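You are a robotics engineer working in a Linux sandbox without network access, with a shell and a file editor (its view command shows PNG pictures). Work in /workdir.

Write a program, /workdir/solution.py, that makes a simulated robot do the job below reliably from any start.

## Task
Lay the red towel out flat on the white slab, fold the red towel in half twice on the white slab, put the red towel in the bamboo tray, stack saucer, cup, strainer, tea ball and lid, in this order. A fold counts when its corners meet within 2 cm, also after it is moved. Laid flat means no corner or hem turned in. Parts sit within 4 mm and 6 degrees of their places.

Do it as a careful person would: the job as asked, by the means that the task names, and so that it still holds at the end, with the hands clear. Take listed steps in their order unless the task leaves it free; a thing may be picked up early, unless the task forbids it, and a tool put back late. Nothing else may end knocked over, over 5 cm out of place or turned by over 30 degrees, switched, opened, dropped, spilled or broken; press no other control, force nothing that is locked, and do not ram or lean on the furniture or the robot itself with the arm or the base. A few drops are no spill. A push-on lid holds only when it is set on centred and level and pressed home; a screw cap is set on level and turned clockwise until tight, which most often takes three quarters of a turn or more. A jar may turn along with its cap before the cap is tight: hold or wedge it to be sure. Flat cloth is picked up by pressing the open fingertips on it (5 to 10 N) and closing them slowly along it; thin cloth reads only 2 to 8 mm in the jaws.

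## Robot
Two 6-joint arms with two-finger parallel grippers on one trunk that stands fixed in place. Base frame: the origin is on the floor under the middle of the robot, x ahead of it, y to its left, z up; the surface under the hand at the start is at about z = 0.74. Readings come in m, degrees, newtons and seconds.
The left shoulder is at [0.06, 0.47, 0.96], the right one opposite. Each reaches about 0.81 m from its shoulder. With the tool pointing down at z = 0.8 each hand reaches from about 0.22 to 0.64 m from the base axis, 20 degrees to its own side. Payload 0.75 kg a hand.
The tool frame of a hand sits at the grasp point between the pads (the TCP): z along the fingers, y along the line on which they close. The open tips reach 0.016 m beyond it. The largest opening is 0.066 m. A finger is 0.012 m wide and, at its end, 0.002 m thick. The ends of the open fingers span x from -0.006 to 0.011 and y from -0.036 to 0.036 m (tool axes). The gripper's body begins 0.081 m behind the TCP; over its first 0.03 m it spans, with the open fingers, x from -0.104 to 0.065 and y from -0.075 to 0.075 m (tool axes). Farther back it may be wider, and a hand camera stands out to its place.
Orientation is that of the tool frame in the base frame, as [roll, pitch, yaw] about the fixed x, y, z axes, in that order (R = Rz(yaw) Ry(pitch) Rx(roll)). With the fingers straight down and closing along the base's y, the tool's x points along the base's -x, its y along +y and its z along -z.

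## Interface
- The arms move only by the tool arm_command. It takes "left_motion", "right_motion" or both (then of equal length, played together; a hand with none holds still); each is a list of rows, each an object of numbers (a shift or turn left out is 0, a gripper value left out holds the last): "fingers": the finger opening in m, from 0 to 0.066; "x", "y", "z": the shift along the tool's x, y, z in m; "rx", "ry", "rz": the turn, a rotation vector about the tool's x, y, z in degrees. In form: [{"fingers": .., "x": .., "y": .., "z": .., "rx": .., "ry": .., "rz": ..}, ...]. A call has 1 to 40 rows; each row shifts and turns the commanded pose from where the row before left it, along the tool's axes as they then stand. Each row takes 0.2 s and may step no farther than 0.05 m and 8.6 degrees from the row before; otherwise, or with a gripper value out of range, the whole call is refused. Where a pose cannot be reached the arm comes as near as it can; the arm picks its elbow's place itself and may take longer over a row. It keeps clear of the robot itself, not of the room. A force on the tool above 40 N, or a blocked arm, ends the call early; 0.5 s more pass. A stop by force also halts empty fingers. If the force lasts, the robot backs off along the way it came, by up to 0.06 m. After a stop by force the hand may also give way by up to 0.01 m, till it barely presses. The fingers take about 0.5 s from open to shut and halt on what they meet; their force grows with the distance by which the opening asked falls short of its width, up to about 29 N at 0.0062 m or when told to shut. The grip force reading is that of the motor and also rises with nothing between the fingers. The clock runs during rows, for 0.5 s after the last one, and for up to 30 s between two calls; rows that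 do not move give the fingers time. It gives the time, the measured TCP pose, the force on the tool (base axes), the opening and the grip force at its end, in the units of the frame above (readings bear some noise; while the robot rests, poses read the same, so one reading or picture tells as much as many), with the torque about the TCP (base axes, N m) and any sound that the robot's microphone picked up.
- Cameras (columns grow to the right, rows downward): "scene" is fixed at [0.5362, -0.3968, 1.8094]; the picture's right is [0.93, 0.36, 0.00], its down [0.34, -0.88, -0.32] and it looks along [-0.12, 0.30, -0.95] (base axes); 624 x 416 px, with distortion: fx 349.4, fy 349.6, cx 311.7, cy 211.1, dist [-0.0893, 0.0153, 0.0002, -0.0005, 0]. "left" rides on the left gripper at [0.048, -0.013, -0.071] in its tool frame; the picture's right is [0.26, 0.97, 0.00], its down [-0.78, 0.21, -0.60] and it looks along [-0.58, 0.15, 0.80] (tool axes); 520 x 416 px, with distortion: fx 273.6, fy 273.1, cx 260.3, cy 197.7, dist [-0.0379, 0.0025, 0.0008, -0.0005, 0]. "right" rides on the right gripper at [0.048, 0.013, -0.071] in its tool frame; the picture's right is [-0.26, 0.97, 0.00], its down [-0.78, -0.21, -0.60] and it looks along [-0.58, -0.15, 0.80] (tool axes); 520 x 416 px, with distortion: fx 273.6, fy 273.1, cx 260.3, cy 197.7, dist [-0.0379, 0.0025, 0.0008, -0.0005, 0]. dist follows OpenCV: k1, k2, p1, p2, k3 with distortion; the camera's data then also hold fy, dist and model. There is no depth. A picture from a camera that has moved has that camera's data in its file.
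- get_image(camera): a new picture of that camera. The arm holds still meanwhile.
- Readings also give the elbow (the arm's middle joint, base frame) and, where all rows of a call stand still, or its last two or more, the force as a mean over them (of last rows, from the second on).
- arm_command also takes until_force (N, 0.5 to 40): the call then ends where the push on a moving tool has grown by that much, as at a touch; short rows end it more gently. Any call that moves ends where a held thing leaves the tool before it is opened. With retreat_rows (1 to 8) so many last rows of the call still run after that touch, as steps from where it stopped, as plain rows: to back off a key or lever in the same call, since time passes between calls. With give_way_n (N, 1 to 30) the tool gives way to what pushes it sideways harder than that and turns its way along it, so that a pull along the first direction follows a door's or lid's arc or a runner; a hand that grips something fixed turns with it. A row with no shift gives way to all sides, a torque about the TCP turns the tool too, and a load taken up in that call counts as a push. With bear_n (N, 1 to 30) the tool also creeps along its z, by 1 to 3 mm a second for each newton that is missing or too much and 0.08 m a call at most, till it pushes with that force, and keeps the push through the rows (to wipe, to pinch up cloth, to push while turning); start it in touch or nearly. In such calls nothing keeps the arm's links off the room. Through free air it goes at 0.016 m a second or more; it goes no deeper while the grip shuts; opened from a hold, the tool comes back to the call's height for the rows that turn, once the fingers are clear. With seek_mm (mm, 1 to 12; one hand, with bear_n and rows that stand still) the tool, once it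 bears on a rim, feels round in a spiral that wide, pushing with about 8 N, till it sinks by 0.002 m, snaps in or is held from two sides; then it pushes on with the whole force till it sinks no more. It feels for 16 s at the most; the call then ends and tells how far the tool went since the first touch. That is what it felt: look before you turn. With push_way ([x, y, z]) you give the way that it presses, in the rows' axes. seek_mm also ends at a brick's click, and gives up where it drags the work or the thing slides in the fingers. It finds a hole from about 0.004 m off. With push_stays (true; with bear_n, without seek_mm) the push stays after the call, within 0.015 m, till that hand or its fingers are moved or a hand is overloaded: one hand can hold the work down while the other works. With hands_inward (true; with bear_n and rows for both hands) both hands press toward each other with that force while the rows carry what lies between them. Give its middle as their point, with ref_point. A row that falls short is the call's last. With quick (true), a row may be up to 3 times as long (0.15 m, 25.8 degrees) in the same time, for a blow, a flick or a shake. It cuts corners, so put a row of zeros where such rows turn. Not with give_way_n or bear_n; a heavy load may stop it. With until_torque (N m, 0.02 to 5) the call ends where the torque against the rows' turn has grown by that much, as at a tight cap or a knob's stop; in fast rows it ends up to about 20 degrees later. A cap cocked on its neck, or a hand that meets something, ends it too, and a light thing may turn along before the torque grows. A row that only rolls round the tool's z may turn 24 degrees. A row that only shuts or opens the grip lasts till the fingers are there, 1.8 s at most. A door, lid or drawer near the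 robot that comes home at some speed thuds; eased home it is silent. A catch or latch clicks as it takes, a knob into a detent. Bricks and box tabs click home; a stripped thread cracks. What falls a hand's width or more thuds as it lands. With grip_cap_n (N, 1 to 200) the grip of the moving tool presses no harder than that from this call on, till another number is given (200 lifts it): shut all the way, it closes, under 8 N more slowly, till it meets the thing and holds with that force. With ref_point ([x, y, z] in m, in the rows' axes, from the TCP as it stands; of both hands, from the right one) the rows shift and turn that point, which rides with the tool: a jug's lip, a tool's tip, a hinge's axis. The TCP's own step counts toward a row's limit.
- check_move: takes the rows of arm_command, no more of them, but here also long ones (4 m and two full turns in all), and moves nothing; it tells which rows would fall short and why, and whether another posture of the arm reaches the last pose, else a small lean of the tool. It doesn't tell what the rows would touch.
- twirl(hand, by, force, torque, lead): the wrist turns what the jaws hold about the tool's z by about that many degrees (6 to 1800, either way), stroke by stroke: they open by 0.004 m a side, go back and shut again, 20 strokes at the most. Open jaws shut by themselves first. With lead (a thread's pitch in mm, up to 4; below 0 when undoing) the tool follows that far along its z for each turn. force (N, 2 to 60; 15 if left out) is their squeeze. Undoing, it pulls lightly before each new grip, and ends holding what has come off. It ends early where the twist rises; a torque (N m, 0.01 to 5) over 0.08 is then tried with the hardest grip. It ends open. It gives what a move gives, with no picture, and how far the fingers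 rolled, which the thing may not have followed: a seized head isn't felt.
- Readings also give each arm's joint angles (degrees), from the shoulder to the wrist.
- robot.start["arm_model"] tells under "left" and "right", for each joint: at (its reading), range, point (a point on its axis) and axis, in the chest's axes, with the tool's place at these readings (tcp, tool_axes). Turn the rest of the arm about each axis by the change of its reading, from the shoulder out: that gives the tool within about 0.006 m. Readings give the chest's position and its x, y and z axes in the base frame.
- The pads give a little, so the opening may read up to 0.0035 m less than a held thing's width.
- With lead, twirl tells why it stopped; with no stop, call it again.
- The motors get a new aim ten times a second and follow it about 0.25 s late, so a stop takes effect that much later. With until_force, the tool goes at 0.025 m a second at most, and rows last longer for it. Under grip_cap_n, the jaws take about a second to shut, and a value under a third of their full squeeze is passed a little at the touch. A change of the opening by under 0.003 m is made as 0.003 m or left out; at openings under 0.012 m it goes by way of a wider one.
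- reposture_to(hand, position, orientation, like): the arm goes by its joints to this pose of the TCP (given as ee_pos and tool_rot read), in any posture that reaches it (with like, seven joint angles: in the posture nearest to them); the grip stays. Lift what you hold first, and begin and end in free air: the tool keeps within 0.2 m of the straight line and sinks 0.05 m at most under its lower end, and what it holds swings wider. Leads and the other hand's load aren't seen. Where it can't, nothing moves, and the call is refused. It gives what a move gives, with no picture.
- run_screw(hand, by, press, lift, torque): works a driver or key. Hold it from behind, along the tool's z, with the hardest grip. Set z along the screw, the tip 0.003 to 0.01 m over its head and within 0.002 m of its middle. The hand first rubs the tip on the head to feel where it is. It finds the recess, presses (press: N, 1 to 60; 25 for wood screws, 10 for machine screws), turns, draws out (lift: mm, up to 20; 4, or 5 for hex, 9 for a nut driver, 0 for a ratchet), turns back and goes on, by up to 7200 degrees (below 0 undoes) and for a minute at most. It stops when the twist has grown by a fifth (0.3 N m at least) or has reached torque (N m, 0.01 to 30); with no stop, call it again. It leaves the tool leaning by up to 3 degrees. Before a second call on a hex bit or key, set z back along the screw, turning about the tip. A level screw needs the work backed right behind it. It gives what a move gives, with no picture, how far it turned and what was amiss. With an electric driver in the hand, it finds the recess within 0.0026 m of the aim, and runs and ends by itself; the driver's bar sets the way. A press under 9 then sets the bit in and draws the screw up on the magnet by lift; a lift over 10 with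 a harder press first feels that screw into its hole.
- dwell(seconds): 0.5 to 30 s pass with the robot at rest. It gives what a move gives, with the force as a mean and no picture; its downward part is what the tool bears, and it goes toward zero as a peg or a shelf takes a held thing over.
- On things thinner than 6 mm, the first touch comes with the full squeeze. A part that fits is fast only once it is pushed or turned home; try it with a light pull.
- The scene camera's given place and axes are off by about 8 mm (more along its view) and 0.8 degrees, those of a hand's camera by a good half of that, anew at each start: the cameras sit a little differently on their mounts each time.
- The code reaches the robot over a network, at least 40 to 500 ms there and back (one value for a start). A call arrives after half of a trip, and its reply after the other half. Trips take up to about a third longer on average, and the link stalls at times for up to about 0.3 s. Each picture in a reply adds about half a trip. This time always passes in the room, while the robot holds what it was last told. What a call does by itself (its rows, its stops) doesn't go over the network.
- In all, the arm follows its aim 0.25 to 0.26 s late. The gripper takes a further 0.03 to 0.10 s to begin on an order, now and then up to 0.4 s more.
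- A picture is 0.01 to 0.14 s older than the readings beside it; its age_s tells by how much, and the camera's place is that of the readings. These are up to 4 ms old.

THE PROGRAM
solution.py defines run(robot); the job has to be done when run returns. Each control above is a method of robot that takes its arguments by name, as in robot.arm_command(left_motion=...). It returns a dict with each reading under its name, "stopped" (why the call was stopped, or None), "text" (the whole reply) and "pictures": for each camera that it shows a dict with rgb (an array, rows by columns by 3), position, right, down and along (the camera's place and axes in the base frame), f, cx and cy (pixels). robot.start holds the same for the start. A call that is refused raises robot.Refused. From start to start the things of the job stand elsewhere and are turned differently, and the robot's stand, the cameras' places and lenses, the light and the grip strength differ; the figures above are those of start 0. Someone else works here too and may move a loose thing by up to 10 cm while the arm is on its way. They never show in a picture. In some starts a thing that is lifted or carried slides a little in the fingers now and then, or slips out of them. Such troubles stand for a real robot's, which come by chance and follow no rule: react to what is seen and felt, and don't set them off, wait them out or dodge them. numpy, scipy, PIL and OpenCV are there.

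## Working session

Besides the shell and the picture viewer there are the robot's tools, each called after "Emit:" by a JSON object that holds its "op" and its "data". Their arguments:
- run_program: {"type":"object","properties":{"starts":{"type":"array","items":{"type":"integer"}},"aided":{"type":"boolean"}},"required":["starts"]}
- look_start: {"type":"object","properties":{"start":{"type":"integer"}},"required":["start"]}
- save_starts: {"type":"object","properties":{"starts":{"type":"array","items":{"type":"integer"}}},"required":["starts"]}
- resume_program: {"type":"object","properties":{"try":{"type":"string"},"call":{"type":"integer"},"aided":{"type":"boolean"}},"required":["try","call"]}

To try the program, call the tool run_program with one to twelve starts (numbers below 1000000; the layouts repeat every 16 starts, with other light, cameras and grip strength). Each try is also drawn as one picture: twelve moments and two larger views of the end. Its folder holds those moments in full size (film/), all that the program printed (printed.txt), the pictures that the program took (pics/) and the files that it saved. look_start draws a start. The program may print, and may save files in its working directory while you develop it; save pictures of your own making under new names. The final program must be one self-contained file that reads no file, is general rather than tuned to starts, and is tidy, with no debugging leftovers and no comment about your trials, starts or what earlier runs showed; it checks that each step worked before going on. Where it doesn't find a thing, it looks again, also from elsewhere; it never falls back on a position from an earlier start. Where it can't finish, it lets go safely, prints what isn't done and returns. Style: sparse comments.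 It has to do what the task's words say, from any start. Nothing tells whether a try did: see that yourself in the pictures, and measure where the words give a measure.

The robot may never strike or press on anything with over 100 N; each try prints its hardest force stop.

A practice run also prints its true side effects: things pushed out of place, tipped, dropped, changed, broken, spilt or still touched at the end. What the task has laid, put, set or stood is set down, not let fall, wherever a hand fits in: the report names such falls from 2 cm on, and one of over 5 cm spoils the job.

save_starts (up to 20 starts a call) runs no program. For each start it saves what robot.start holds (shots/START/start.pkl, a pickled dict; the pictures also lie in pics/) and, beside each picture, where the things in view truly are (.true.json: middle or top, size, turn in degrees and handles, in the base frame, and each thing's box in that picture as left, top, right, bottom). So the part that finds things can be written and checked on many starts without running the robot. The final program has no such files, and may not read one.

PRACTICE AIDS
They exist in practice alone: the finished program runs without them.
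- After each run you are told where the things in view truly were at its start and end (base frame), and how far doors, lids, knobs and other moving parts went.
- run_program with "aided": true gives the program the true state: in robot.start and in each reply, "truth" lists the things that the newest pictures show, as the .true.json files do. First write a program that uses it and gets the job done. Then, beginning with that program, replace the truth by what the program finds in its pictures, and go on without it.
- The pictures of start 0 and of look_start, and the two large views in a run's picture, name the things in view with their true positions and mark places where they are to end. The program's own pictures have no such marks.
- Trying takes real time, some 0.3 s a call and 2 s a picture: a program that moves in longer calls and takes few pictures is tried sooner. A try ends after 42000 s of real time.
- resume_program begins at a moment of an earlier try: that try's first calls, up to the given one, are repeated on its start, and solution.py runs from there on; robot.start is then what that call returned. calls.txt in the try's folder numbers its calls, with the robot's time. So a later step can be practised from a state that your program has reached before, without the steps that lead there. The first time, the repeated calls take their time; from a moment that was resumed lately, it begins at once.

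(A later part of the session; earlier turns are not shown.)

```bash
cd /workdir && cat src/base.py
```

```text
from functools import cached_property

import numpy as np
import cv2
from scipy import ndimage, optimize
from scipy.spatial.transform import Rotation as Rot

TIP = np.array([0.003, 0.0, 0.016])     # middle of the fingertips, tool axes
UPPER, FORE, WRIST = np.array([0.0595, 0.0, 0.3]), 0.3, 0.2
LOW = np.radians([-170, -100, 24, -170, 16, -172])
HIGH = np.radians([170, 68, 174, 170, 123, 172])
BAND = np.radians([0.12, 0.7, 0.4, 0.25, 0.22, 0.15])      # how far friction holds a joint behind its order
STIFF = np.array([45.0, 160, 140, 12, 35, 12])              # N m a radian
BODY_BALLS = [(x, y, -0.089, 0.017) for x in (-0.014, 0.014) for y in (-0.06, -0.03, 0, 0.03, 0.06)] + \
             [(-0.085, 0, -0.115, 0.031), (-0.045, 0, -0.125, 0.02), (0, 0, -0.125, 0.032), (0, 0, -0.16, 0.032)]
FINGER_BALLS = [(0.003, 0.001, 0.011, 0.006), (0.002, 0.005, -0.004, 0.011), (0.001, 0.008, -0.027, 0.018), (0, 0.008, -0.055, 0.027)]
SHUT_FINGERS = np.array([(x, s * y, z) for s in (-1, 1) for xs, y, z in (((-2, 9), 4, 16), ((-12, 14), 17, -14), ((-28, 26), 42, -45)) for x in xs]) / 1000
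OPEN = 0.066
SLAB = (0.4, 0.5)
UP = np.array([0.0, 0.0, 1.0])


class Trouble(Exception):
    pass


class Slip(Exception):
    pass


# ---------------------------------------------------------------- geometry

def unit(v):
    v = np.asarray(v, float)
    return v / max(np.linalg.norm(v), 1e-9)


def dist(a, b):
    return float(np.linalg.norm(np.asarray(a)[:2] - np.asarray(b)[:2]))


def heading(v):
    return np.degrees(np.arctan2(v[1], v[0]))


def direction(deg):
    return np.array([np.cos(np.radians(deg)), np.sin(np.radians(deg)), 0.0])


def wrap(angle, period=360.0):
    return (angle + period / 2) % period - period / 2


def at(p, z):
    return np.array([p[0], p[1], z], float)


def about_y(a):
    c, s = np.cos(a), np.sin(a)
    return np.array([[c, 0, s], [0, 1, 0], [-s, 0, c]])


def about_z(a):
    c, s = np.cos(a), np.sin(a)
    return np.array([[c, -s, 0], [s, c, 0], [0, 0, 1]])


def turned(vector):
    return cv2.Rodrigues(np.array(vector, float))[0]


def turn_between(Ra, Rb):
    return Rot.from_matrix(Ra.T @ Rb).as_rotvec()


def tool(yaw, tilt=0.0, spin=0.0):
    """Fingers down, leaning by tilt toward the heading yaw and closing across it, then spun about their own axis."""
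    return about_z(np.radians(yaw)) @ about_y(np.radians(180 - tilt)) @ about_z(np.radians(spin))


# ---------------------------------------------------------------- arms

class Hand:
    """Poses are those of the fingertips' middle; joint vectors are in radians, without the offsets the motors don't see."""

    def __init__(self, name, start):
        self.name, self.side = name, 1.0 if name == 'left' else -1.0
        self.shoulder = np.array(start['chest position'], float) + start['arm_model'][name]['point'][1]
        self.offset, self.shift = np.zeros(6), np.zeros(3)
        self.mount = self.load = None
        self.read(start)
        self.order = self.aim = self.slack = self.q

    def links(self, q):
        upper = about_z(q[0]) @ about_y(q[1])
        fore = upper @ about_y(q[2])
        R = fore @ about_z(q[3]) @ about_y(q[4]) @ about_z(q[5])
        elbow = self.shoulder + self.shift + upper @ UPPER
        wrist = elbow + FORE * fore[:, 2]
        return elbow, wrist, wrist + WRIST * R[:, 2], R

    def forward(self, q):
        _, _, tcp, R = self.links(q)
        return tcp + R @ TIP, R

    def inverse(self, tip, R, near):
        w = tip - R @ TIP - WRIST * R[:, 2] - self.shoulder - self.shift
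        upper, crook = np.linalg.norm(UPPER), np.arctan2(UPPER[0], UPPER[2])
        bend = np.arccos(np.clip((w @ w - upper ** 2 - FORE ** 2) / (2 * upper * FORE), -1, 1))
        rise = np.arctan2(np.hypot(w[0], w[1]), w[2]) - np.arctan2(FORE * np.sin(bend), upper + FORE * np.cos(bend))
        arm = [np.arctan2(w[1], w[0]), rise - crook, bend + crook]
        M = (about_z(arm[0]) @ about_y(arm[1] + arm[2])).T @ R
        a, b, c = np.arctan2(M[1, 2], M[0, 2]), np.arccos(np.clip(M[2, 2], -1, 1)), np.arctan2(M[2, 1], -M[2, 0])
        return near + wrap(np.array(arm + [a, b, c]) - near, 2 * np.pi)

    def read(self, reply):
        n, s = self.name, -self.side
        j = reply[n + '_joint angles']
        R = Rot.from_euler('xyz', reply[n + '_tool_rot'], degrees=True).as_matrix()
        rough = np.radians([s * j[0], j[1], j[3], s * j[4], j[5], s * j[6]])
        fine = self.inverse(reply[n + '_ee_pos'] + self.shift + R @ TIP, R, rough)
        self.q = fine if np.abs(fine - rough).max() < 0.01 else rough
        self.gap, self.force = reply[n + '_finger_gap'], np.array(reply[n + '_ft_force'], float)

    def order_for(self, aim, gain=1.0):
        """The order that brings the joints to aim: friction holds each a dead band behind its order, at slack."""
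        change = aim - self.slack
        moves = np.abs(change) > 0.15 * BAND
        self.slack = np.where(moves, self.slack + change, self.slack)
        self.order = np.where(moves, self.slack + np.sign(change) * BAND - (1 - gain) * change, self.order)
        self.aim = aim
        return self.order

    def row(self, a, b):
        (_, _, p, R), (_, _, p2, R2) = self.links(a), self.links(b)
        return [*map(float, R.T @ (p2 - p)), *map(float, np.degrees(turn_between(R, R2)))]

    def pushing(self, force):
        """The aim at which the soft joints push with this force where the fingertips are held up."""
        tip = self.forward(self.aim)[0]
        return self.aim + np.array([(self.forward(self.aim + 1e-4 * e)[0] - tip) @ force for e in np.eye(6)]) / 1e-4 / STIFF

    @property
    def pose(self):
        return self.forward(self.q + self.offset)

    @property
    def tip(self):
        return self.pose[0]

    @property
    def goal(self):
        return self.forward(self.aim + self.offset)

    def bearing(self, p):
        return heading(np.asarray(p)[:2] - self.shoulder[:2])

    def reaches(self, tip, R, spare=0.0):
        q = self.inverse(np.asarray(tip, float), R, np.array([0, 0, 1, 0, 1.0, 0]))
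        return bool(np.all(q > LOW + np.radians(spare)) and np.all(q < HIGH - np.radians(spare)))

    def tilt_for(self, tip, yaw, wish=0.0):
        """The tilt nearest to wish with which tip is reached with ease, or None."""
        tilts = sorted(np.arange(-45.0, 80.0), key=lambda t: abs(t - wish))
        return next((t for t in tilts if self.reaches(tip, tool(yaw, t), 4)), None)

    def lean(self, tip, yaw=None, wish=0.0):
        yaw = self.bearing(tip) if yaw is None else yaw
        tilt = self.tilt_for(tip, yaw, wish)
        if tilt is None:
            raise Trouble(f'the {self.name} hand does not reach {np.round(tip, 2)}')
        return tool(yaw, tilt)

    def ease(self, tip, R, spare=4.0):
        """R, leant toward or away from the shoulder by as little as the reach needs."""
        axis = np.cross(direction(self.bearing(tip)), UP)
        for tilt in sorted(np.radians(np.arange(-60.0, 80.0, 2)), key=abs):
            if self.reaches(tip, turned(tilt * axis) @ R, spare):
                return turned(tilt * axis) @ R
        raise Trouble(f'the {self.name} hand does not reach {np.round(tip, 2)}')

    def balls(self, tip, R, gap=OPEN):
        """Centres and radii of balls that fill the hand and the forearm."""
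        fingers = [(x, s * (gap / 2 + y), z, r) for s in (-1, 1) for x, y, z, r in FINGER_BALLS]
        own = np.array(BODY_BALLS + fingers + [(0.05, -0.013 * self.side, -0.073, 0.017)])
        elbow, wrist, tcp, _ = self.links(self.inverse(np.asarray(tip, float), R, np.array([0, 0, 1, 0, 1.0, 0])))
        return np.r_[tcp + own[:, :3] @ R.T, np.linspace(wrist, elbow, 7)], np.r_[own[:, 3], [0.035] * 7]


def space(a, b):
    """Least distance between two sets of balls."""
    return float((np.linalg.norm(a[0][:, None] - b[0], axis=2) - a[1][:, None] - b[1]).min())


class Rig:
    def __init__(self, robot):
        self.robot = robot
        self.left, self.right = Hand('left', robot.start), Hand('right', robot.start)
        self.hands = (self.left, self.right)
        self.last = robot.start
        self.table = 0.74
        self.scene = self.slab = self.slab_yaw = self.border = None
        self.white = {}

    def send(self, tracks, free=True, gain=1.0, **options):
        """tracks: hand -> [(joints, opening)], one a row. True if all rows were played."""
        rows = {h: [] for h in tracks}
        for steps in zip(*tracks.values()):
            before = {h: h.order for h in tracks}
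            moves = {h: h.order_for(aim, gain) - before[h] for h, (aim, _) in zip(tracks, steps)}
            sizes = [np.linalg.norm(np.reshape(h.row(before[h], h.order), (2, 3)), axis=1) for h in tracks]
            n = int(np.max(sizes / np.array([0.045, 7.8]))) + 1
            for h, (_, opening) in zip(tracks, steps):
                for k in range(n):
                    row = dict(zip(('x', 'y', 'z', 'rx', 'ry', 'rz'), h.row(before[h] + moves[h] * k / n, before[h] + moves[h] * (k + 1) / n)))
                    rows[h].append(row if opening is None else dict(row, fingers=float(np.clip(opening, 0, OPEN))))
        played = True
        for k in range(0, len(rows[h]), 40):
            if played:
                self.last = self.robot.arm_command(**{h.name + '_motion': r[k:k + 40] for h, r in rows.items()}, **options)
                played = not (self.last['stopped'] or 'short by' in self.last['text'])
        for h in self.hands:
            h.read(self.last)
        for h in tracks:
            if not played:
                h.order = h.aim = h.slack = h.q
            elif free:
                h.order, h.slack = h.order + h.q - h.slack, h.q
        return played

    def go(self, goals, step=0.03, turn=6.0, rest=0, **options):
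        """goals: hand -> (tip, rotation, opening) or a list of such; None keeps a value. The hands move together."""
        goals = {h: g if isinstance(g, list) else [g] for h, g in goals.items()}
        tracks = {h: [] for h in goals}
        now = {h: h.goal for h in goals}
        for k in range(len(next(iter(goals.values())))):
            legs, n = {}, 1
            for h, g in goals.items():
                tip, R, opening = (tuple(g[k]) + (None, None))[:3]
                tip, R = now[h][0] if tip is None else np.asarray(tip, float), now[h][1] if R is None else R
                legs[h] = (*now[h], tip, turn_between(now[h][1], R), opening)
                n = max(n, np.linalg.norm(tip - now[h][0]) / step, np.degrees(np.linalg.norm(legs[h][3])) / turn)
                now[h] = (tip, R)
            n = int(np.ceil(n - 1e-6))
            for h, (a, Ra, b, w, opening) in legs.items():
                for i in range(1, n + 1):
                    near, tip = (tracks[h][-1][0] if tracks[h] else h.aim) + h.offset, a + (b - a) * i / n
                    q = h.inverse(tip, h.ease(tip, Ra @ turned(w * i / n), 0), near)
                    tracks[h].append((q - h.offset, opening))
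        return self.send({h: t + [t[-1]] * rest for h, t in tracks.items()}, **options)

    def settle(self, hands, within=0.0015, tries=3, height=None):
        """Repeats the last aim till the fingertips are there, within that much aside and that height."""
        for _ in range(tries):
            off = [h for h in hands if dist(h.tip, h.goal[0]) > within or abs(h.tip[2] - h.goal[0][2]) > (height or within)]
            if off:
                self.send({h: [(h.aim, None)] * 2 for h in off}, gain=0.5)

    def fingers(self, hands, opening, **options):
        """Moves only the fingers, and waits till they stand."""
        for _ in range(6):
            before = [h.gap for h in hands]
            self.last = self.robot.arm_command(**{h.name + '_motion': [{'fingers': float(opening)}] for h in hands}, **options)
            for h in self.hands:
                h.read(self.last)
            if all(abs(h.gap - gap) < 0.0004 or abs(h.gap - opening) < 0.001 for h, gap in zip(hands, before)):
                break

    def picture(self, camera):
        self.seen = self.robot.get_image(camera=camera)
        return self.seen['pictures'][camera]

    def look(self, hand=None):
        return self.place(View(self.picture(hand.name if hand else 'scene'), hand))

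    def place(self, view):
        hand = view.hand
        if self.scene is None:
            return view
        view.white = self.white[hand]
        view.clear = np.ones(view.rgb.shape[:2], np.uint8)
        if hand:
            _, _, tcp, R = hand.links(hand.q + hand.offset)
            view.p, view.R = tcp + R @ hand.mount[0], R @ hand.mount[1]
            if hand.gap > 0.02:
                view.clear[hand.fingers] = 0
            else:
                cv2.fillConvexPoly(view.clear, cv2.convexHull(view.pixels(tcp + SHUT_FINGERS @ R.T).astype(np.int32)), 0)
        else:
            view.p, view.R = self.scene
        return view
```

```bash
cd /workdir && cat src/cloth.py src/towel.py src/flat.py
```

```text
# ---------------------------------------------------------------- seeing the towel

LONG, SHORT = 0.39, 0.27


def redness(rgb):
    r, g, b = np.moveaxis(rgb, -1, 0)
    return (r - g - 1.35 * np.maximum(g - b, 0)) / (r + 0.08)


class Top:
    """What a view shows of a level square, as seen from above: rows run along x, columns along y."""

    def __init__(self, view, centre, half, step):
        self.view, self.step, self.origin = view, step, np.asarray(centre, float) - [half, half, 0]
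        n = int(2 * half / step)
        pixels = view.pixels(self.places(np.stack(np.meshgrid(np.arange(n), np.arange(n)), -1))).astype(np.float32)
        self.rgb = cv2.remap(view.rgb, pixels, None, cv2.INTER_LINEAR).astype(np.float32) / view.white
        self.seen = cv2.remap(view.clear, pixels, None, cv2.INTER_NEAREST) > 0

    @cached_property
    def open(self):
        return self.shaped(self.seen, cv2.MORPH_ERODE, 0.008)

    @cached_property
    def red(self):
        return redness(self.rgb)

    @cached_property
    def cloth(self):
        pink = self.shaped((self.red > 0.075) & (self.rgb[..., 0] - self.rgb[..., 1] > 0.03) & self.seen, cv2.MORPH_OPEN, 0.002)
        red = self.shaped(pink & (self.red > 0.3), cv2.MORPH_OPEN, 0.004)
        return ndimage.binary_fill_holes(ndimage.binary_propagation(red, mask=self.shaped(pink, cv2.MORPH_CLOSE, 0.012)))

    @cached_property
    def points(self):
        return self.places(np.argwhere(self.cloth)[:, ::-1])

    @cached_property
    def rim(self):
        """Points of the cloth's outline where it is in plain view."""
        return np.concatenate([line[self.value(self.open, line) > 0.99] for line in self.outlines()] + [np.zeros((0, 3))])

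    def shaped(self, mask, how, width):
        n = int(width / self.step) | 1
        disc = cv2.getStructuringElement(cv2.MORPH_ELLIPSE, (n, n))
        return cv2.morphologyEx(mask.astype(np.uint8), how, disc, borderType=cv2.BORDER_CONSTANT, borderValue=0) > 0

    def places(self, pixels):
        pixels = np.asarray(pixels, float)
        return self.origin + self.step * np.stack([pixels[..., 1], pixels[..., 0], 0 * pixels[..., 0]], -1)

    def pixels(self, places):
        return (np.asarray(places, float) - self.origin)[..., 1::-1] / self.step

    def value(self, image, places):
        return sample(image.astype(np.float32), self.pixels(places))

    def outlines(self):
        """Of each piece of cloth, counter-clockwise, a point a millimetre."""
        for line in cv2.findContours(self.cloth.astype(np.uint8), cv2.RETR_EXTERNAL, cv2.CHAIN_APPROX_NONE)[0]:
            if cv2.contourArea(line) * self.step ** 2 > 5e-4:
                line = self.places(ndimage.gaussian_filter1d(line[:, 0].astype(float), 0.8, axis=0, mode='wrap'))
                line = np.r_[line, line[:1]]
                way = np.r_[0, np.cumsum(np.linalg.norm(np.diff(line, axis=0), axis=1))]
                yield np.array([np.interp(np.arange(0, way[-1], 0.001), way, k) for k in line.T]).T

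    def grain(self, places):
        """Heading of the stripes there, up to a quarter turn, and how clear it is."""
        smooth = cv2.GaussianBlur(self.red, (0, 0), 0.0008 / self.step)
        slope = self.value(cv2.Sobel(smooth, -1, 0, 1), places) + 1j * self.value(cv2.Sobel(smooth, -1, 1, 0), places)
        total = np.sum(slope ** 4 / (np.abs(slope) ** 2 + 1e-9))
        return np.degrees(np.angle(total)) / 4, abs(total) / (np.sum(np.abs(slope) ** 2) + 1e-9)


def angles_of(line, span):
    """The inner angle at each point of an outline, between the points that many before and after it."""
    ahead, behind = np.roll(line, -span, 0) - line, np.roll(line, span, 0) - line
    return np.degrees(np.arctan2(np.cross(ahead, behind)[:, 2], np.sum(ahead * behind, 1))) % 360


def straight(points):
    """Middle and direction of the line through the points, and how far they stray from it."""
    middle = points.mean(0)
    way = np.linalg.svd(points - middle)[2][0]
    way *= np.sign(way @ (points[-1] - points[0]))
    return middle, way, float(np.sqrt(np.mean(np.cross(points - middle, way)[:, 2] ** 2)))


class Corner:
    """Where two straight edges of the outline meet. flaw is under 1 for a corner of the towel; ear is how much of its tip is missing."""

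    def __init__(self, top, line, k):
        legs = [line[(k + s * np.arange(16, 46)) % len(line)] for s in (1, -1)]
        legs = [leg[top.value(top.open, leg) > 0.99] for leg in legs]
        self.flaw, self.point = np.inf, line[k]
        if min(map(len, legs)) < 12:
            return
        (p, a, bent_a), (q, b, bent_b) = map(straight, legs)
        self.point = p + a * np.cross(q - p, b)[2] / (np.cross(a, b)[2] + 1e-9)
        self.edges, self.inward = (a, b), unit(a + b)
        self.ear = float(np.linalg.norm(line - self.point, axis=1).min())
        steps = np.arange(0.008, 0.05, 0.001)
        inside = self.point + steps[:, None, None] * a + steps[:, None] * b
        grain, clear = top.grain(inside[top.value(top.cloth & top.open, inside) > 0.99])
        self.flaws = np.array([abs(np.degrees(np.arccos(np.clip(a @ b, -1, 1))) - 90) / 20, max(bent_a, bent_b) / 0.002, self.ear / 0.022,
                               abs(wrap(grain - heading(self.inward) - 45, 90)) / 14, (1 - clear) / 0.7])
        self.flaw = float(self.flaws.max() + 0.1 * self.flaws.sum()) / 1.3


def find_corners(top):
    found = []
    for line in top.outlines():
        angle = angles_of(line, 28)
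        peaks = (angle < 135) & (angle == ndimage.minimum_filter1d(angle, 35, mode='wrap')) & (top.value(top.open, line) > 0.99)
        found += [Corner(top, line, k) for k in np.nonzero(peaks)[0]]
    return sorted((c for c in found if c.flaw < 3), key=lambda c: c.flaw)


def box_of(top):
    """Corners of the least rectangle round the cloth, counter-clockwise."""
    box = np.array([at(p, top.origin[2]) for p in cv2.boxPoints(cv2.minAreaRect(top.points[:, :2].astype(np.float32)))])
    return box if np.cross(box[1] - box[0], box[2] - box[1])[2] > 0 else box[::-1]


class Sheet:
    """The cloth as a four-cornered shape of this size (across, along the heading about yaw).

    Corners run counter-clockwise from the far left one, and each side follows its corner."""

    def __init__(self, top, size=(LONG, SHORT), yaw=0.0):
        line, box = max(top.outlines(), key=len), box_of(top)
        self.share = len(top.points) * top.step ** 2 / np.prod(size)
        self.yaw = yaw + wrap(heading(box[1] - box[0]) - yaw, 90)
        ends = [int(np.argmax(line @ direction(self.yaw + turn))) for turn in (45, 135, 225, 315)]
        sides = [np.roll(line, -a, 0)[:(b - a) % len(line) + 1] - line[a] for a, b in zip(ends, np.roll(ends, -1))]
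        self.corners, self.angles = line[ends], ndimage.minimum_filter1d(angles_of(line, 20), 9, mode='wrap')[ends]
        self.lack = np.tile(size[::-1], 2) - [np.linalg.norm(side[-1]) for side in sides]
        self.dents = np.array([np.abs(np.cross(side, unit(side[-1]))[:, 2]).max() for side in sides])
        print('   sheet %.3f yaw %.0f' % (self.share, self.yaw), self.angles.round(), (self.lack * 1000).round(), (self.dents * 1000).round())


def fit_corner(top, guess, yaw, side, reach=0.1):
    """The right angle near guess at the left (side 1) or right end of an edge from which the cloth lies toward about yaw.

    Gives its point, that heading, and how much of its legs is seen."""
    spots = top.rim[np.linalg.norm(top.rim - guess, axis=1) < 0.2] - guess
    steps = np.arange(-0.06, 0.06, 0.001)
    best = (0.0, guess, yaw)
    for a in yaw + np.arange(-26, 27, 2):
        axes = np.array([direction(a), direction(a - 90 * side)])
        s, t = (spots @ axes.T).T
        ds, dt = s - steps[:, None], t - steps[:, None]
        near = [np.clip(1 - np.abs(d) / 0.003, 0, 1) for d in (ds, dt)]
        rear, flank = near[0] @ between(dt, 0, reach).T, between(ds, 0, 0.045) @ near[1].T
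        beyond = between(ds, -0.03, -0.004) @ between(dt, -0.02, 0.04).T + between(ds, -0.004, 0.03) @ between(dt, -0.02, -0.004).T
        score = np.sqrt(rear * flank) - 0.5 * beyond
        i, j = np.unravel_index(score.argmax(), score.shape)
        if score[i, j] > best[0]:
            best = (score[i, j], at(guess + np.array([steps[i], steps[j]]) @ axes, guess[2]), a)
    return best[1], best[2], best[0]


def between(values, low, high):
    return ((values > low) & (values < high)).astype(float)


# ---------------------------------------------------------------- handling the towel

BITE = 0.022        # how far inside a corner the fingers close


def holds(h):
    return 0.0007 < h.gap < 0.016


def other(rig, h):
    return rig.right if h is rig.left else rig.left


def nearest_x(rig):
    return max(rig.slab[0] - 0.2, 0.245)


def has_room(rig, points):
    """Whether a hand there keeps clear of the robot's stand and the tea things."""
    return (points[..., 0] > nearest_x(rig) - 0.015) & (points[..., 1] < rig.border - 0.03)


def carry(h, p, tilt=0.0, yaw=None):
    p = np.array(p, float)
    return p, h.lean(p, yaw, tilt)


def draw(rig, path, **options):
    """Moves hands that hold the towel through these poses. Raises Slip if one loses it."""
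    for _ in range(3):
        played = rig.go({h: [poses[h] for poses in path] for h in path[0]}, **options)
        if not all(holds(h) for h in path[0]):
            print('   SLIP', [(h.gap, h.tip) for h in path[0]])
            raise Slip
        if played:
            break
        path = path[int(np.argmin([sum(np.linalg.norm(h.tip - poses[h][0]) for h in poses) for poses in path])):]


def overview(rig, tag=''):
    top = Top(rig.look(None, tag), rig.slab + [0, -0.1, 0.001], 0.56, 0.002)
    if not top.cloth.any():
        raise Trouble('the towel was not found')
    tell(rig, tag)
    return top


def stand_back(rig, tag=''):
    """An overview with the hands out of the way. Notes how far the tea things reach onto the slab."""
    park(rig)
    top = overview(rig, tag)
    dark = (top.rgb[..., 0] < 0.6) & top.seen & ~top.shaped(top.cloth, cv2.MORPH_DILATE, 0.012)
    slab = cv2.fillConvexPoly(np.zeros(dark.shape, np.uint8), top.pixels(rectangle(rig.slab, rig.slab_yaw, SLAB, 0)).astype(np.int32), 1)
    patches, count = ndimage.label(top.shaped(dark & (slab > 0), cv2.MORPH_OPEN, 0.014))
    spans = [top.places(np.argwhere(patches == k + 1)[:, ::-1])[:, 1] - rig.slab[1] for k in range(count)]
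    rig.border = rig.slab[1] + max(min([0.24] + [y.min() for y in spans if y.max() > 0.235]), 0.12)
    print('   border %.3f' % (rig.border - rig.slab[1]))
    return top


def facing(h, p, distance=0.12):
    """A pose from which the open fingers point at p."""
    tools = [tool(h.bearing(p), tilt) for tilt in sorted(range(-40, 60, 2), key=abs)]
    R = next((R for R in tools if h.reaches(p - distance * R[:, 2], R, 4)), None)
    if R is None:
        raise Slip
    return p - distance * R[:, 2], R, OPEN


def hover(rig, spots):
    """A close view of each hand's spot."""
    rig.go({h: facing(h, at(p, rig.table)) for h, p in spots.items()})
    return {h: Top(rig.look(h, 'hover'), at(p, rig.table + 0.001), 0.15, 0.001) for h, p in spots.items()}


def pinch(rig, poses, force=1.0):
    """Gathers the cloth with the fingertips on the table, and eases off to shut them."""
    rig.go({h: [(p + 0.05 * UP, R, OPEN), (p + 0.012 * UP, R)] for h, (p, R) in poses.items()})
    rig.settle(poses, 0.002)
    rig.go({h: (p - 0.002 * UP, R) for h, (p, R) in poses.items()}, step=0.005, free=False)
    down = {h: h.aim for h in poses}
    e1 = {h: h.tip - poses[h][0] for h in poses}
    for _ in range(3):
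        rows = int(max(h.gap for h in poses) / 0.009) + 1
        if rig.send({h: [(h.pushing(-force * UP), w) for w in [None, *np.linspace(h.gap, 0.014, rows + 1)[1:]]] for h in poses}, free=False):
            break
    for _ in range(3):
        if rig.send({h: [(down[h], 0)] * 2 for h in poses}, free=False):
            break
    for h in poses: print('  pinch', h.name, poses[h][0][:2], 'tilt %.0f' % np.degrees(np.arccos(-poses[h][1][2, 2])), 'down', (e1[h] * 1000).round(1), 'shut', ((h.tip - poses[h][0]) * 1000).round(1), 'gap', h.gap, 't', rig.last['clock'])
    return all(holds(h) for h in poses)


def let_go(rig, hands):
    rig.go({h: [(None, None, max(h.gap, 0.012)), (None, None, max(h.gap, 0.024)), (h.tip + 0.05 * UP,),
                (*carry(h, at(h.tip, max(h.tip[2] + 0.05, rig.table + 0.12))), OPEN)] for h in hands}, step=0.02)


def put_down(rig):
    """Lowers what the hands hold onto the table and lets go."""
    holding = [h for h in rig.hands if holds(h)]
    for hands in [h for h in rig.hands if h not in holding], holding:
        high = [h for h in hands if holds(h) and h.tip[2] > rig.table + 0.04]
        if high:
            rig.go({h: (at(h.tip, rig.table + 0.035),) for h in high}, step=0.02, free=False)
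        if hands:
            rig.fingers(hands, 0.03)
            rig.go({h: (at(h.tip, max(h.tip[2], rig.table + 0.14)),) for h in hands})
            park(rig, hands)


def edge_between(left, right):
    """Middle, heading into the cloth and width."""
    return (left + right) / 2, heading(left - right) - 90, dist(left, right)


def see_corner(rig, h, guess, yaw, side, tag='corner'):
    point, inward, legs = fit_corner(Top(rig.look(h, tag), at(guess, rig.table + 0.002), 0.13, 0.0008), guess, yaw, side)
    print('   ', tag, h.name, (point * 1000).round()[:2], 'yaw %.0f legs %.0f' % (inward, legs))
    return point, inward, legs


def see_edge(rig, h, guess, yaw, height=0.002):
    """How far from guess the cloth's outline lies toward the heading yaw, or None."""
    rim = Top(rig.look(h, 'edge'), at(guess, rig.table + height), 0.13, 0.0008).rim - guess
    out, aside = rim @ direction(yaw), rim @ direction(yaw + 90)
    out = out[(np.abs(out) < 0.028) & (np.abs(aside) < 0.025)]
    return float(np.median(out)) if len(out) > 12 else None


def slide(rig, start, goal, spots):
    """Moves the towel from start to goal (centre, heading) under fingertips pressed on each hand's spot (ahead, left)."""
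    def poses(share, height):
        centre, yaw = (a + share * (b - a) for a, b in zip(start, goal))
        places = {h: at(centre + ahead * direction(yaw) + left * direction(yaw + 90), rig.table + height) for h, (ahead, left) in spots.items()}
        return {h: (*carry(h, p, 0, yaw - (start[1] + goal[1]) / 2 - 45 * h.side), 0.03) for h, p in places.items()}

    for height in (0.08, 0.015):
        rig.go(poses(0, height))
    rig.go(poses(0, -0.004), step=0.006, free=False)
    rig.go({h: [poses(share, -0.004)[h] for share in (0.33, 0.67, 1)] for h in spots}, step=0.01, free=False)
    rig.go(poses(1, 0.06), step=0.015)


# ---------------------------------------------------------------- laying the towel flat

DIAGONAL = float(np.hypot(LONG, SHORT))


def lane(rig):
    """Where the middle between the hands keeps clear of the tea things."""
    return min(rig.slab[1] - 0.02, rig.border - 0.25, 0.02)


def end_of(rig, top, way):
    """The cloth's farthest point that way with room for a hand, and the way into the cloth from there."""
    cloth = top.points
    free = cloth[has_room(rig, cloth)]
    if not len(free):
        raise Slip
    point = free[np.argmax(free @ way)]
    return point, unit(cloth[np.linalg.norm(cloth - point, axis=1) < 0.045].mean(0) - point)


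def straddling(rig, h, p, inward):
    """A pose with the fingertips level, on both sides of the line from p inward as nearly as the arm can."""
    p = at(p, rig.table)
    off = wrap(heading(inward) - h.bearing(p), 180)
    for share in np.linspace(1, 0, 10):
        yaw = h.bearing(p) + share * off
        tilt = h.tilt_for(p, yaw)
        if tilt is not None and (abs(tilt) <= 20 or share == 0):
            return p, tool(yaw, tilt)
    print('   out of reach', p)
    raise Slip


def nearer_hand(rig, p):
    return min(rig.hands, key=lambda h: dist(h.shoulder, p))


def take_open_corner(rig, top):
    """Grips a corner that lies open to view. Gives the hand, or None."""
    def handy(c, h):
        return has_room(rig, c.point) and dist(c.point + BITE * c.inward, h.shoulder) < 0.69

    for guess in [c for c in find_corners(top) if handy(c, nearer_hand(rig, c.point))][:3]:
        h = nearer_hand(rig, guess.point)
        park(rig, [other(rig, h)])
        for c in find_corners(hover(rig, {h: guess.point + BITE * guess.inward})[h]):
            print('   candidate', c.point[:2], 'flaw %.2f' % c.flaw, c.flaws.round(1), from_corner(rig, c.point))
            if c.flaw < 1.2 and handy(c, h):
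                if pinch(rig, {h: straddling(rig, h, c.point + (BITE + c.ear / 2) * c.inward, c.inward)}):
                    return h
                let_go(rig, [h])
                break


def take_end(rig, h, guess, way):
    """Grips the cloth at its farthest point that way."""
    for bite in (BITE, BITE + 0.01, BITE + 0.02):
        for _ in range(4):
            top = hover(rig, {h: guess})[h]
            point, inward = end_of(rig, top, way)
            guess, moved = point, dist(point, guess)
            if moved < 0.03:
                break
        print('   end', point[:2], from_corner(rig, point), [(round(c.flaw, 2), c.flaws.round(1)) for c in find_corners(top) if dist(c.point, point) < 0.04][:1])
        if pinch(rig, {h: straddling(rig, h, point + bite * inward, inward)}):
            return
        let_go(rig, [h])
    raise Slip


def trail(rig, h, length):
    """Lets the towel hang out from the hand, and draws its tail out on the table. Gives the tail's likely place and its way."""
    near = np.array([nearest_x(rig) + 0.02, min(-0.14 * h.side, rig.border - 0.06), rig.table])
    far = at([near[0] + 0.235, min(near[1] + 0.3 * h.side, rig.border - 0.08)], rig.table)
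    draw(rig, [{h: carry(h, p, tilt)} for p, tilt in ((at(h.tip, max(h.tip[2], rig.table + 0.15)), 15),
                                                      (at((h.tip + near) / 2, rig.table + 0.47), 35), (near + 0.49 * UP, 45))], rest=3)
    draw(rig, [{h: carry(h, near + share * (far - near) + (length - sunk) * UP, tilt)} for share, sunk, tilt in
               ((0, -0.02, 45), (0.32, 0.025, 40), (0.74, 0.1, 35), (1, 0.18, 30))], step=0.02)
    return near + 0.37 * (far - near), unit(near - far)


def take_near_end(rig, top):
    way = unit([-1.0, -0.2, 0])
    point = end_of(rig, top, way)[0]
    h = nearer_hand(rig, point)
    park(rig, [other(rig, h)])
    take_end(rig, h, point, way)
    return h


def take_top_layer(rig, top):
    """A pinch in the middle of folded cloth takes its top layer alone."""
    middle = top.points[ndimage.distance_transform_edt(top.cloth)[top.cloth].argmax()]
    h, floor = nearer_hand(rig, middle), 0.006 * (rig.slab[1] - middle[1] > 0.33)
    for force in (2.0, 4.0, 6.0):
        if pinch(rig, {h: carry(h, at(middle, rig.table + floor + 0.003))}, force):
            return h
        let_go(rig, [h])
    raise Slip


def take_lowest_corner(rig, h):
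    """Hung up by any point from this hand, the towel has a corner lowest. Gives the hand that took it."""
    way = trail(rig, h, 0.31)[1]
    draw(rig, [{h: carry(h, at(h.tip, rig.table + 0.02))}])
    let_go(rig, [h])
    park(rig, [h])
    tail = end_of(rig, overview(rig, 'tail'), way)[0]
    h = nearer_hand(rig, tail - [0, 0.08 * h.side, 0])
    take_end(rig, h, tail, way)
    return h


def abreast(rig, ahead, height, width, tilt):
    return {h: carry(h, [nearest_x(rig) + ahead, lane(rig) + h.side * width / 2, rig.table + height], tilt, -50 * h.side) for h in rig.hands}


def stretch(rig, ahead, height, least, most):
    """Draws the towel taut between the hands. Gives their distance."""
    draw(rig, [{h: carry(h, at(h.tip, max(h.tip[2], rig.table + 0.14)), 10) for h in rig.hands}, abreast(rig, ahead, height, least, 35)], step=0.025)
    for width in np.arange(least + 0.02, most + 0.001, 0.02):
        draw(rig, [abreast(rig, ahead, height, width, 35)], step=0.006, free=False)
        if width - dist(rig.left.tip, rig.right.tip) > 0.014:
            break
    print('  taut %.3f' % dist(rig.left.tip, rig.right.tip), held_corners(rig))
    return dist(rig.left.tip, rig.right.tip)


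def peak_way(h):
    return unit([1.0, 0.6 * h.side, 0])


def upper_peak(rig, top):
    """Held by its diagonal the towel lies in two peaks. Gives the hand on the upper one's side, told by the stripes."""
    middle = at((rig.left.tip + rig.right.tip) / 2, top.origin[2])
    grain, clear = top.grain(middle + np.mgrid[0.05:0.125:0.002, -0.045:0.045:0.002, 0:1].reshape(3, -1).T)
    off = {h: abs(wrap(grain - heading(end_of(rig, top, peak_way(h))[0] - other(rig, h).tip), 90)) for h in rig.hands}
    print('  peaks grain %.0f clear %.2f' % (grain, clear), np.round(list(off.values())))
    return min(off, key=off.get)


def unfold(rig, h):
    """From a corner in this hand to a towel that lies nearly flat."""
    for tries_left in (1, 0):
        take_end(rig, other(rig, h), *trail(rig, h, DIAGONAL - BITE))
        width = stretch(rig, 0.275, 0.27, 0.34, 0.44)
        draw(rig, [abreast(rig, ahead, height, width - 0.01, tilt) for ahead, height, tilt in
                   ((0.315, 0.23, 35), (0.235, 0.16, 30), (0.075, 0.05, 10), (0.015, 0.015, 0))], step=0.02)
        if width > DIAGONAL - 0.06 or not tries_left:
            break
        let_go(rig, [other(rig, h)])
        park(rig, [other(rig, h)])
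    top = overview(rig, 'diagonal')
    h = upper_peak(rig, top)
    let_go(rig, [h])
    take_end(rig, h, end_of(rig, top, peak_way(h))[0], peak_way(h))
    lay_out(rig)


def lay_out(rig):
    """Lays the towel down by the long edge that the hands hold, drawing it toward the robot."""
    width, ahead = stretch(rig, 0.28, 0.33, 0.3, 0.38), near_hem(rig) - nearest_x(rig)
    draw(rig, [abreast(rig, ahead + way, height, width - 0.006, tilt) for way, height, tilt in
               ((0.34, 0.285, 35), (0.25, 0.23, 30), (0.18, 0.17, 20), (0.09, 0.055, 10), (0.045, 0.015, 0))], step=0.02)
    let_go(rig, rig.hands)


def turn_over(rig, sheet):
    """Brings what is tucked under to the top."""
    for h, corner in zip(rig.hands, sheet.corners[[0, 3]]):
        take_end(rig, h, corner, direction(sheet.yaw + 45 * h.side))
    lay_out(rig)


def near_hem(rig):
    return max(rig.slab[0] - 0.185, 0.275)


def square_up(rig, sheet, y, within):
    """Slides the towel to its place on the slab if it lies farther off than that. True if it did."""
    middle, yaw, _ = edge_between(*sheet.corners[[0, 3]])
    goal = at([near_hem(rig) + SHORT, y], middle[2])
    off = dist(middle, goal) + 0.003 * abs(yaw) > within
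    if off:
        slide(rig, (middle, yaw), (goal, 0.0), {h: (-0.11, 0.13 * h.side) for h in rig.hands})
    return off


def sweep(rig, sheet, k, height):
    """One hand holds the towel down while the other's fingertips graze it along the diagonal, out over corner k."""
    h = rig.hands[k // 2]
    holder, opposite = other(rig, h), at(sheet.corners[k - 2], rig.table)
    way = unit((1, -1, -1, 1)[k] * SHORT * direction(sheet.yaw) + h.side * LONG * direction(sheet.yaw + 90))
    pin, line = opposite + 0.075 * way, opposite + np.arange(0.285, DIAGONAL + 0.015, 0.005)[:, None] * way
    line = line[has_room(rig, line) & (np.linalg.norm((line - h.shoulder)[:, :2], axis=1) < 0.68)]
    if len(line) < 10 or dist(pin, holder.shoulder) > 0.69:
        return
    lean = 25 if pin[0] > 0.31 else 10
    rig.go({holder: (*carry(holder, pin + 0.08 * UP, lean), 0.06), h: (*carry(h, line[0] + 0.08 * UP), 0.04)})
    rig.go({holder: (pin,), h: carry(h, line[0] + 0.012 * UP)}, step=0.014, free=False)
    rig.send({holder: [(holder.pushing(-12 * UP), None)] * 2}, free=False)
    rig.go({h: [carry(h, p + height * UP) for p in line[[0, len(line) // 2, -1]]]}, step=0.012, free=False)
    print('  swept', k, height, ((holder.tip - pin) * 1000).round(1), ((h.tip - h.goal[0]) * 1000).round(1))
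    rig.go({holder: carry(holder, pin + 0.08 * UP, lean), h: carry(h, line[-1] + 0.08 * UP)})


def stroke(rig, h, corner):
    """Opens the fingers on the cloth: one tip holds it down while the other pushes the corner's ear out."""
    way, pin = -corner.inward, at(corner.point + (0.02 + 2 * corner.ear) * corner.inward, rig.table)
    yaw = h.bearing(pin) + wrap(heading(way) + 90 - h.bearing(pin), 180)
    R = h.lean(max(pin, pin + 0.035 * way, key=lambda p: dist(p, h.shoulder)), yaw)
    rig.go({h: [(pin + 0.07 * UP, R, 0), (pin + 0.015 * UP,)]})
    rig.go({h: (pin,)}, step=0.006, free=False)
    track = []
    for gap in [*np.linspace(0, OPEN, 9), OPEN]:
        h.aim = h.inverse(pin + gap / 2 * way, turned(0.0018 / max(gap, 0.04) * np.cross(way, UP)) @ R, h.aim + h.offset) - h.offset
        track.append((h.pushing(-4 * UP), gap))
    for _ in range(3):
        if rig.send({h: track[int(8 * h.gap / OPEN):]}, free=False):
            break
    print('  stroked', h.name, corner.ear, h.gap)
    rig.go({h: (h.tip + 0.07 * UP,)}, step=0.02)


def close_corners(rig, sheet):
    """The corners as seen from close by, None for one that doesn't show as a right angle."""
    found = [None] * 4
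    for pair in ((0, 2), (1, 3)):
        spots = sheet.corners[list(pair)]
        tops = hover(rig, {h: p + 0.015 * unit(sheet.corners.mean(0) - p) for h, p in zip(rig.hands, spots)})
        for h, k in zip(rig.hands, pair):
            seen = [c for c in find_corners(tops[h]) if dist(c.point, sheet.corners[k]) < 0.035]
            print('   corner', k, [(round(c.ear * 1000, 1), c.flaws.round(1), from_corner(rig, c.point)) for c in seen[:1]])
            found[k] = next((c for c in seen if c.flaws[0] < 1.3), None)
    return found


def smooth(rig):
    """Sweeps out the worst corner, ever closer to the table, for as long as that helps. Gives the sheet and whether it lies flat."""
    before, vain, last = np.full(4, np.inf), np.zeros(4, int), None
    for steps_left in range(9, -1, -1):
        sheet = Sheet(stand_back(rig, 'laid'))
        if sheet.share < 0.55 or abs(sheet.lack[3]) > 0.08:
            break
        if square_up(rig, sheet, lane(rig), 0.05):
            sheet = Sheet(stand_back(rig, 'laid'))
        flaws = np.maximum(sheet.lack, 0) + 0.5 * sheet.dents
        faults, corners = flaws + np.roll(flaws, 1) + 0.001 * np.maximum(sheet.angles - 105, 0), [None] * 4
        if sheet.share > 0.955 and sheet.lack.max() < 0.03 and sheet.dents.max() < 0.02:
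            corners = close_corners(rig, sheet)
            ears = np.array([c is None or c.ear > 0.007 for c in corners])
            if not ears.any() and sheet.lack.max() < 0.02 and sheet.dents.max() < 0.016:
                return sheet, True
            faults, corners = faults + 0.06 * ears, [c if ear else None for c, ear in zip(corners, ears)]
        if last is not None:
            vain[last] += faults[last] > 0.8 * before[last]
        worth = faults * [0.7, 1, 1, 0.7] * (vain < [1, 2, 2, 1])
        last, before = int(worth.argmax()), faults
        if worth[last] < 0.45 * faults.max() or not steps_left:
            break
        if corners[last]:
            park(rig, [rig.hands[1 - last // 2]])
            stroke(rig, rig.hands[last // 2], corners[last])
        else:
            sweep(rig, sheet, last, 0.0015 if vain[last] else 0.0035)
    return sheet, False


def flatten(rig, folded):
    top = stand_back(rig, 'state')
    h = None if folded else take_open_corner(rig, top)
    unfold(rig, h or take_lowest_corner(rig, (take_top_layer if folded else take_near_end)(rig, top)))
    for turns_left in (2, 1, 0):
        sheet, flat = smooth(rig)
        if flat:
            break
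        if not turns_left or sheet.share < 0.95 - 0.2 * turns_left or abs(sheet.lack[3]) > 0.06:
            raise Slip
        turn_over(rig, sheet)
    if np.any(np.abs(sheet.corners - rig.slab)[:, :2] > np.array(SLAB) / 2):
        square_up(rig, sheet, min(rig.slab[1] - 0.035, rig.border - 0.21), 0)
        sheet = Sheet(stand_back(rig, 'laid'))
    return sheet
```

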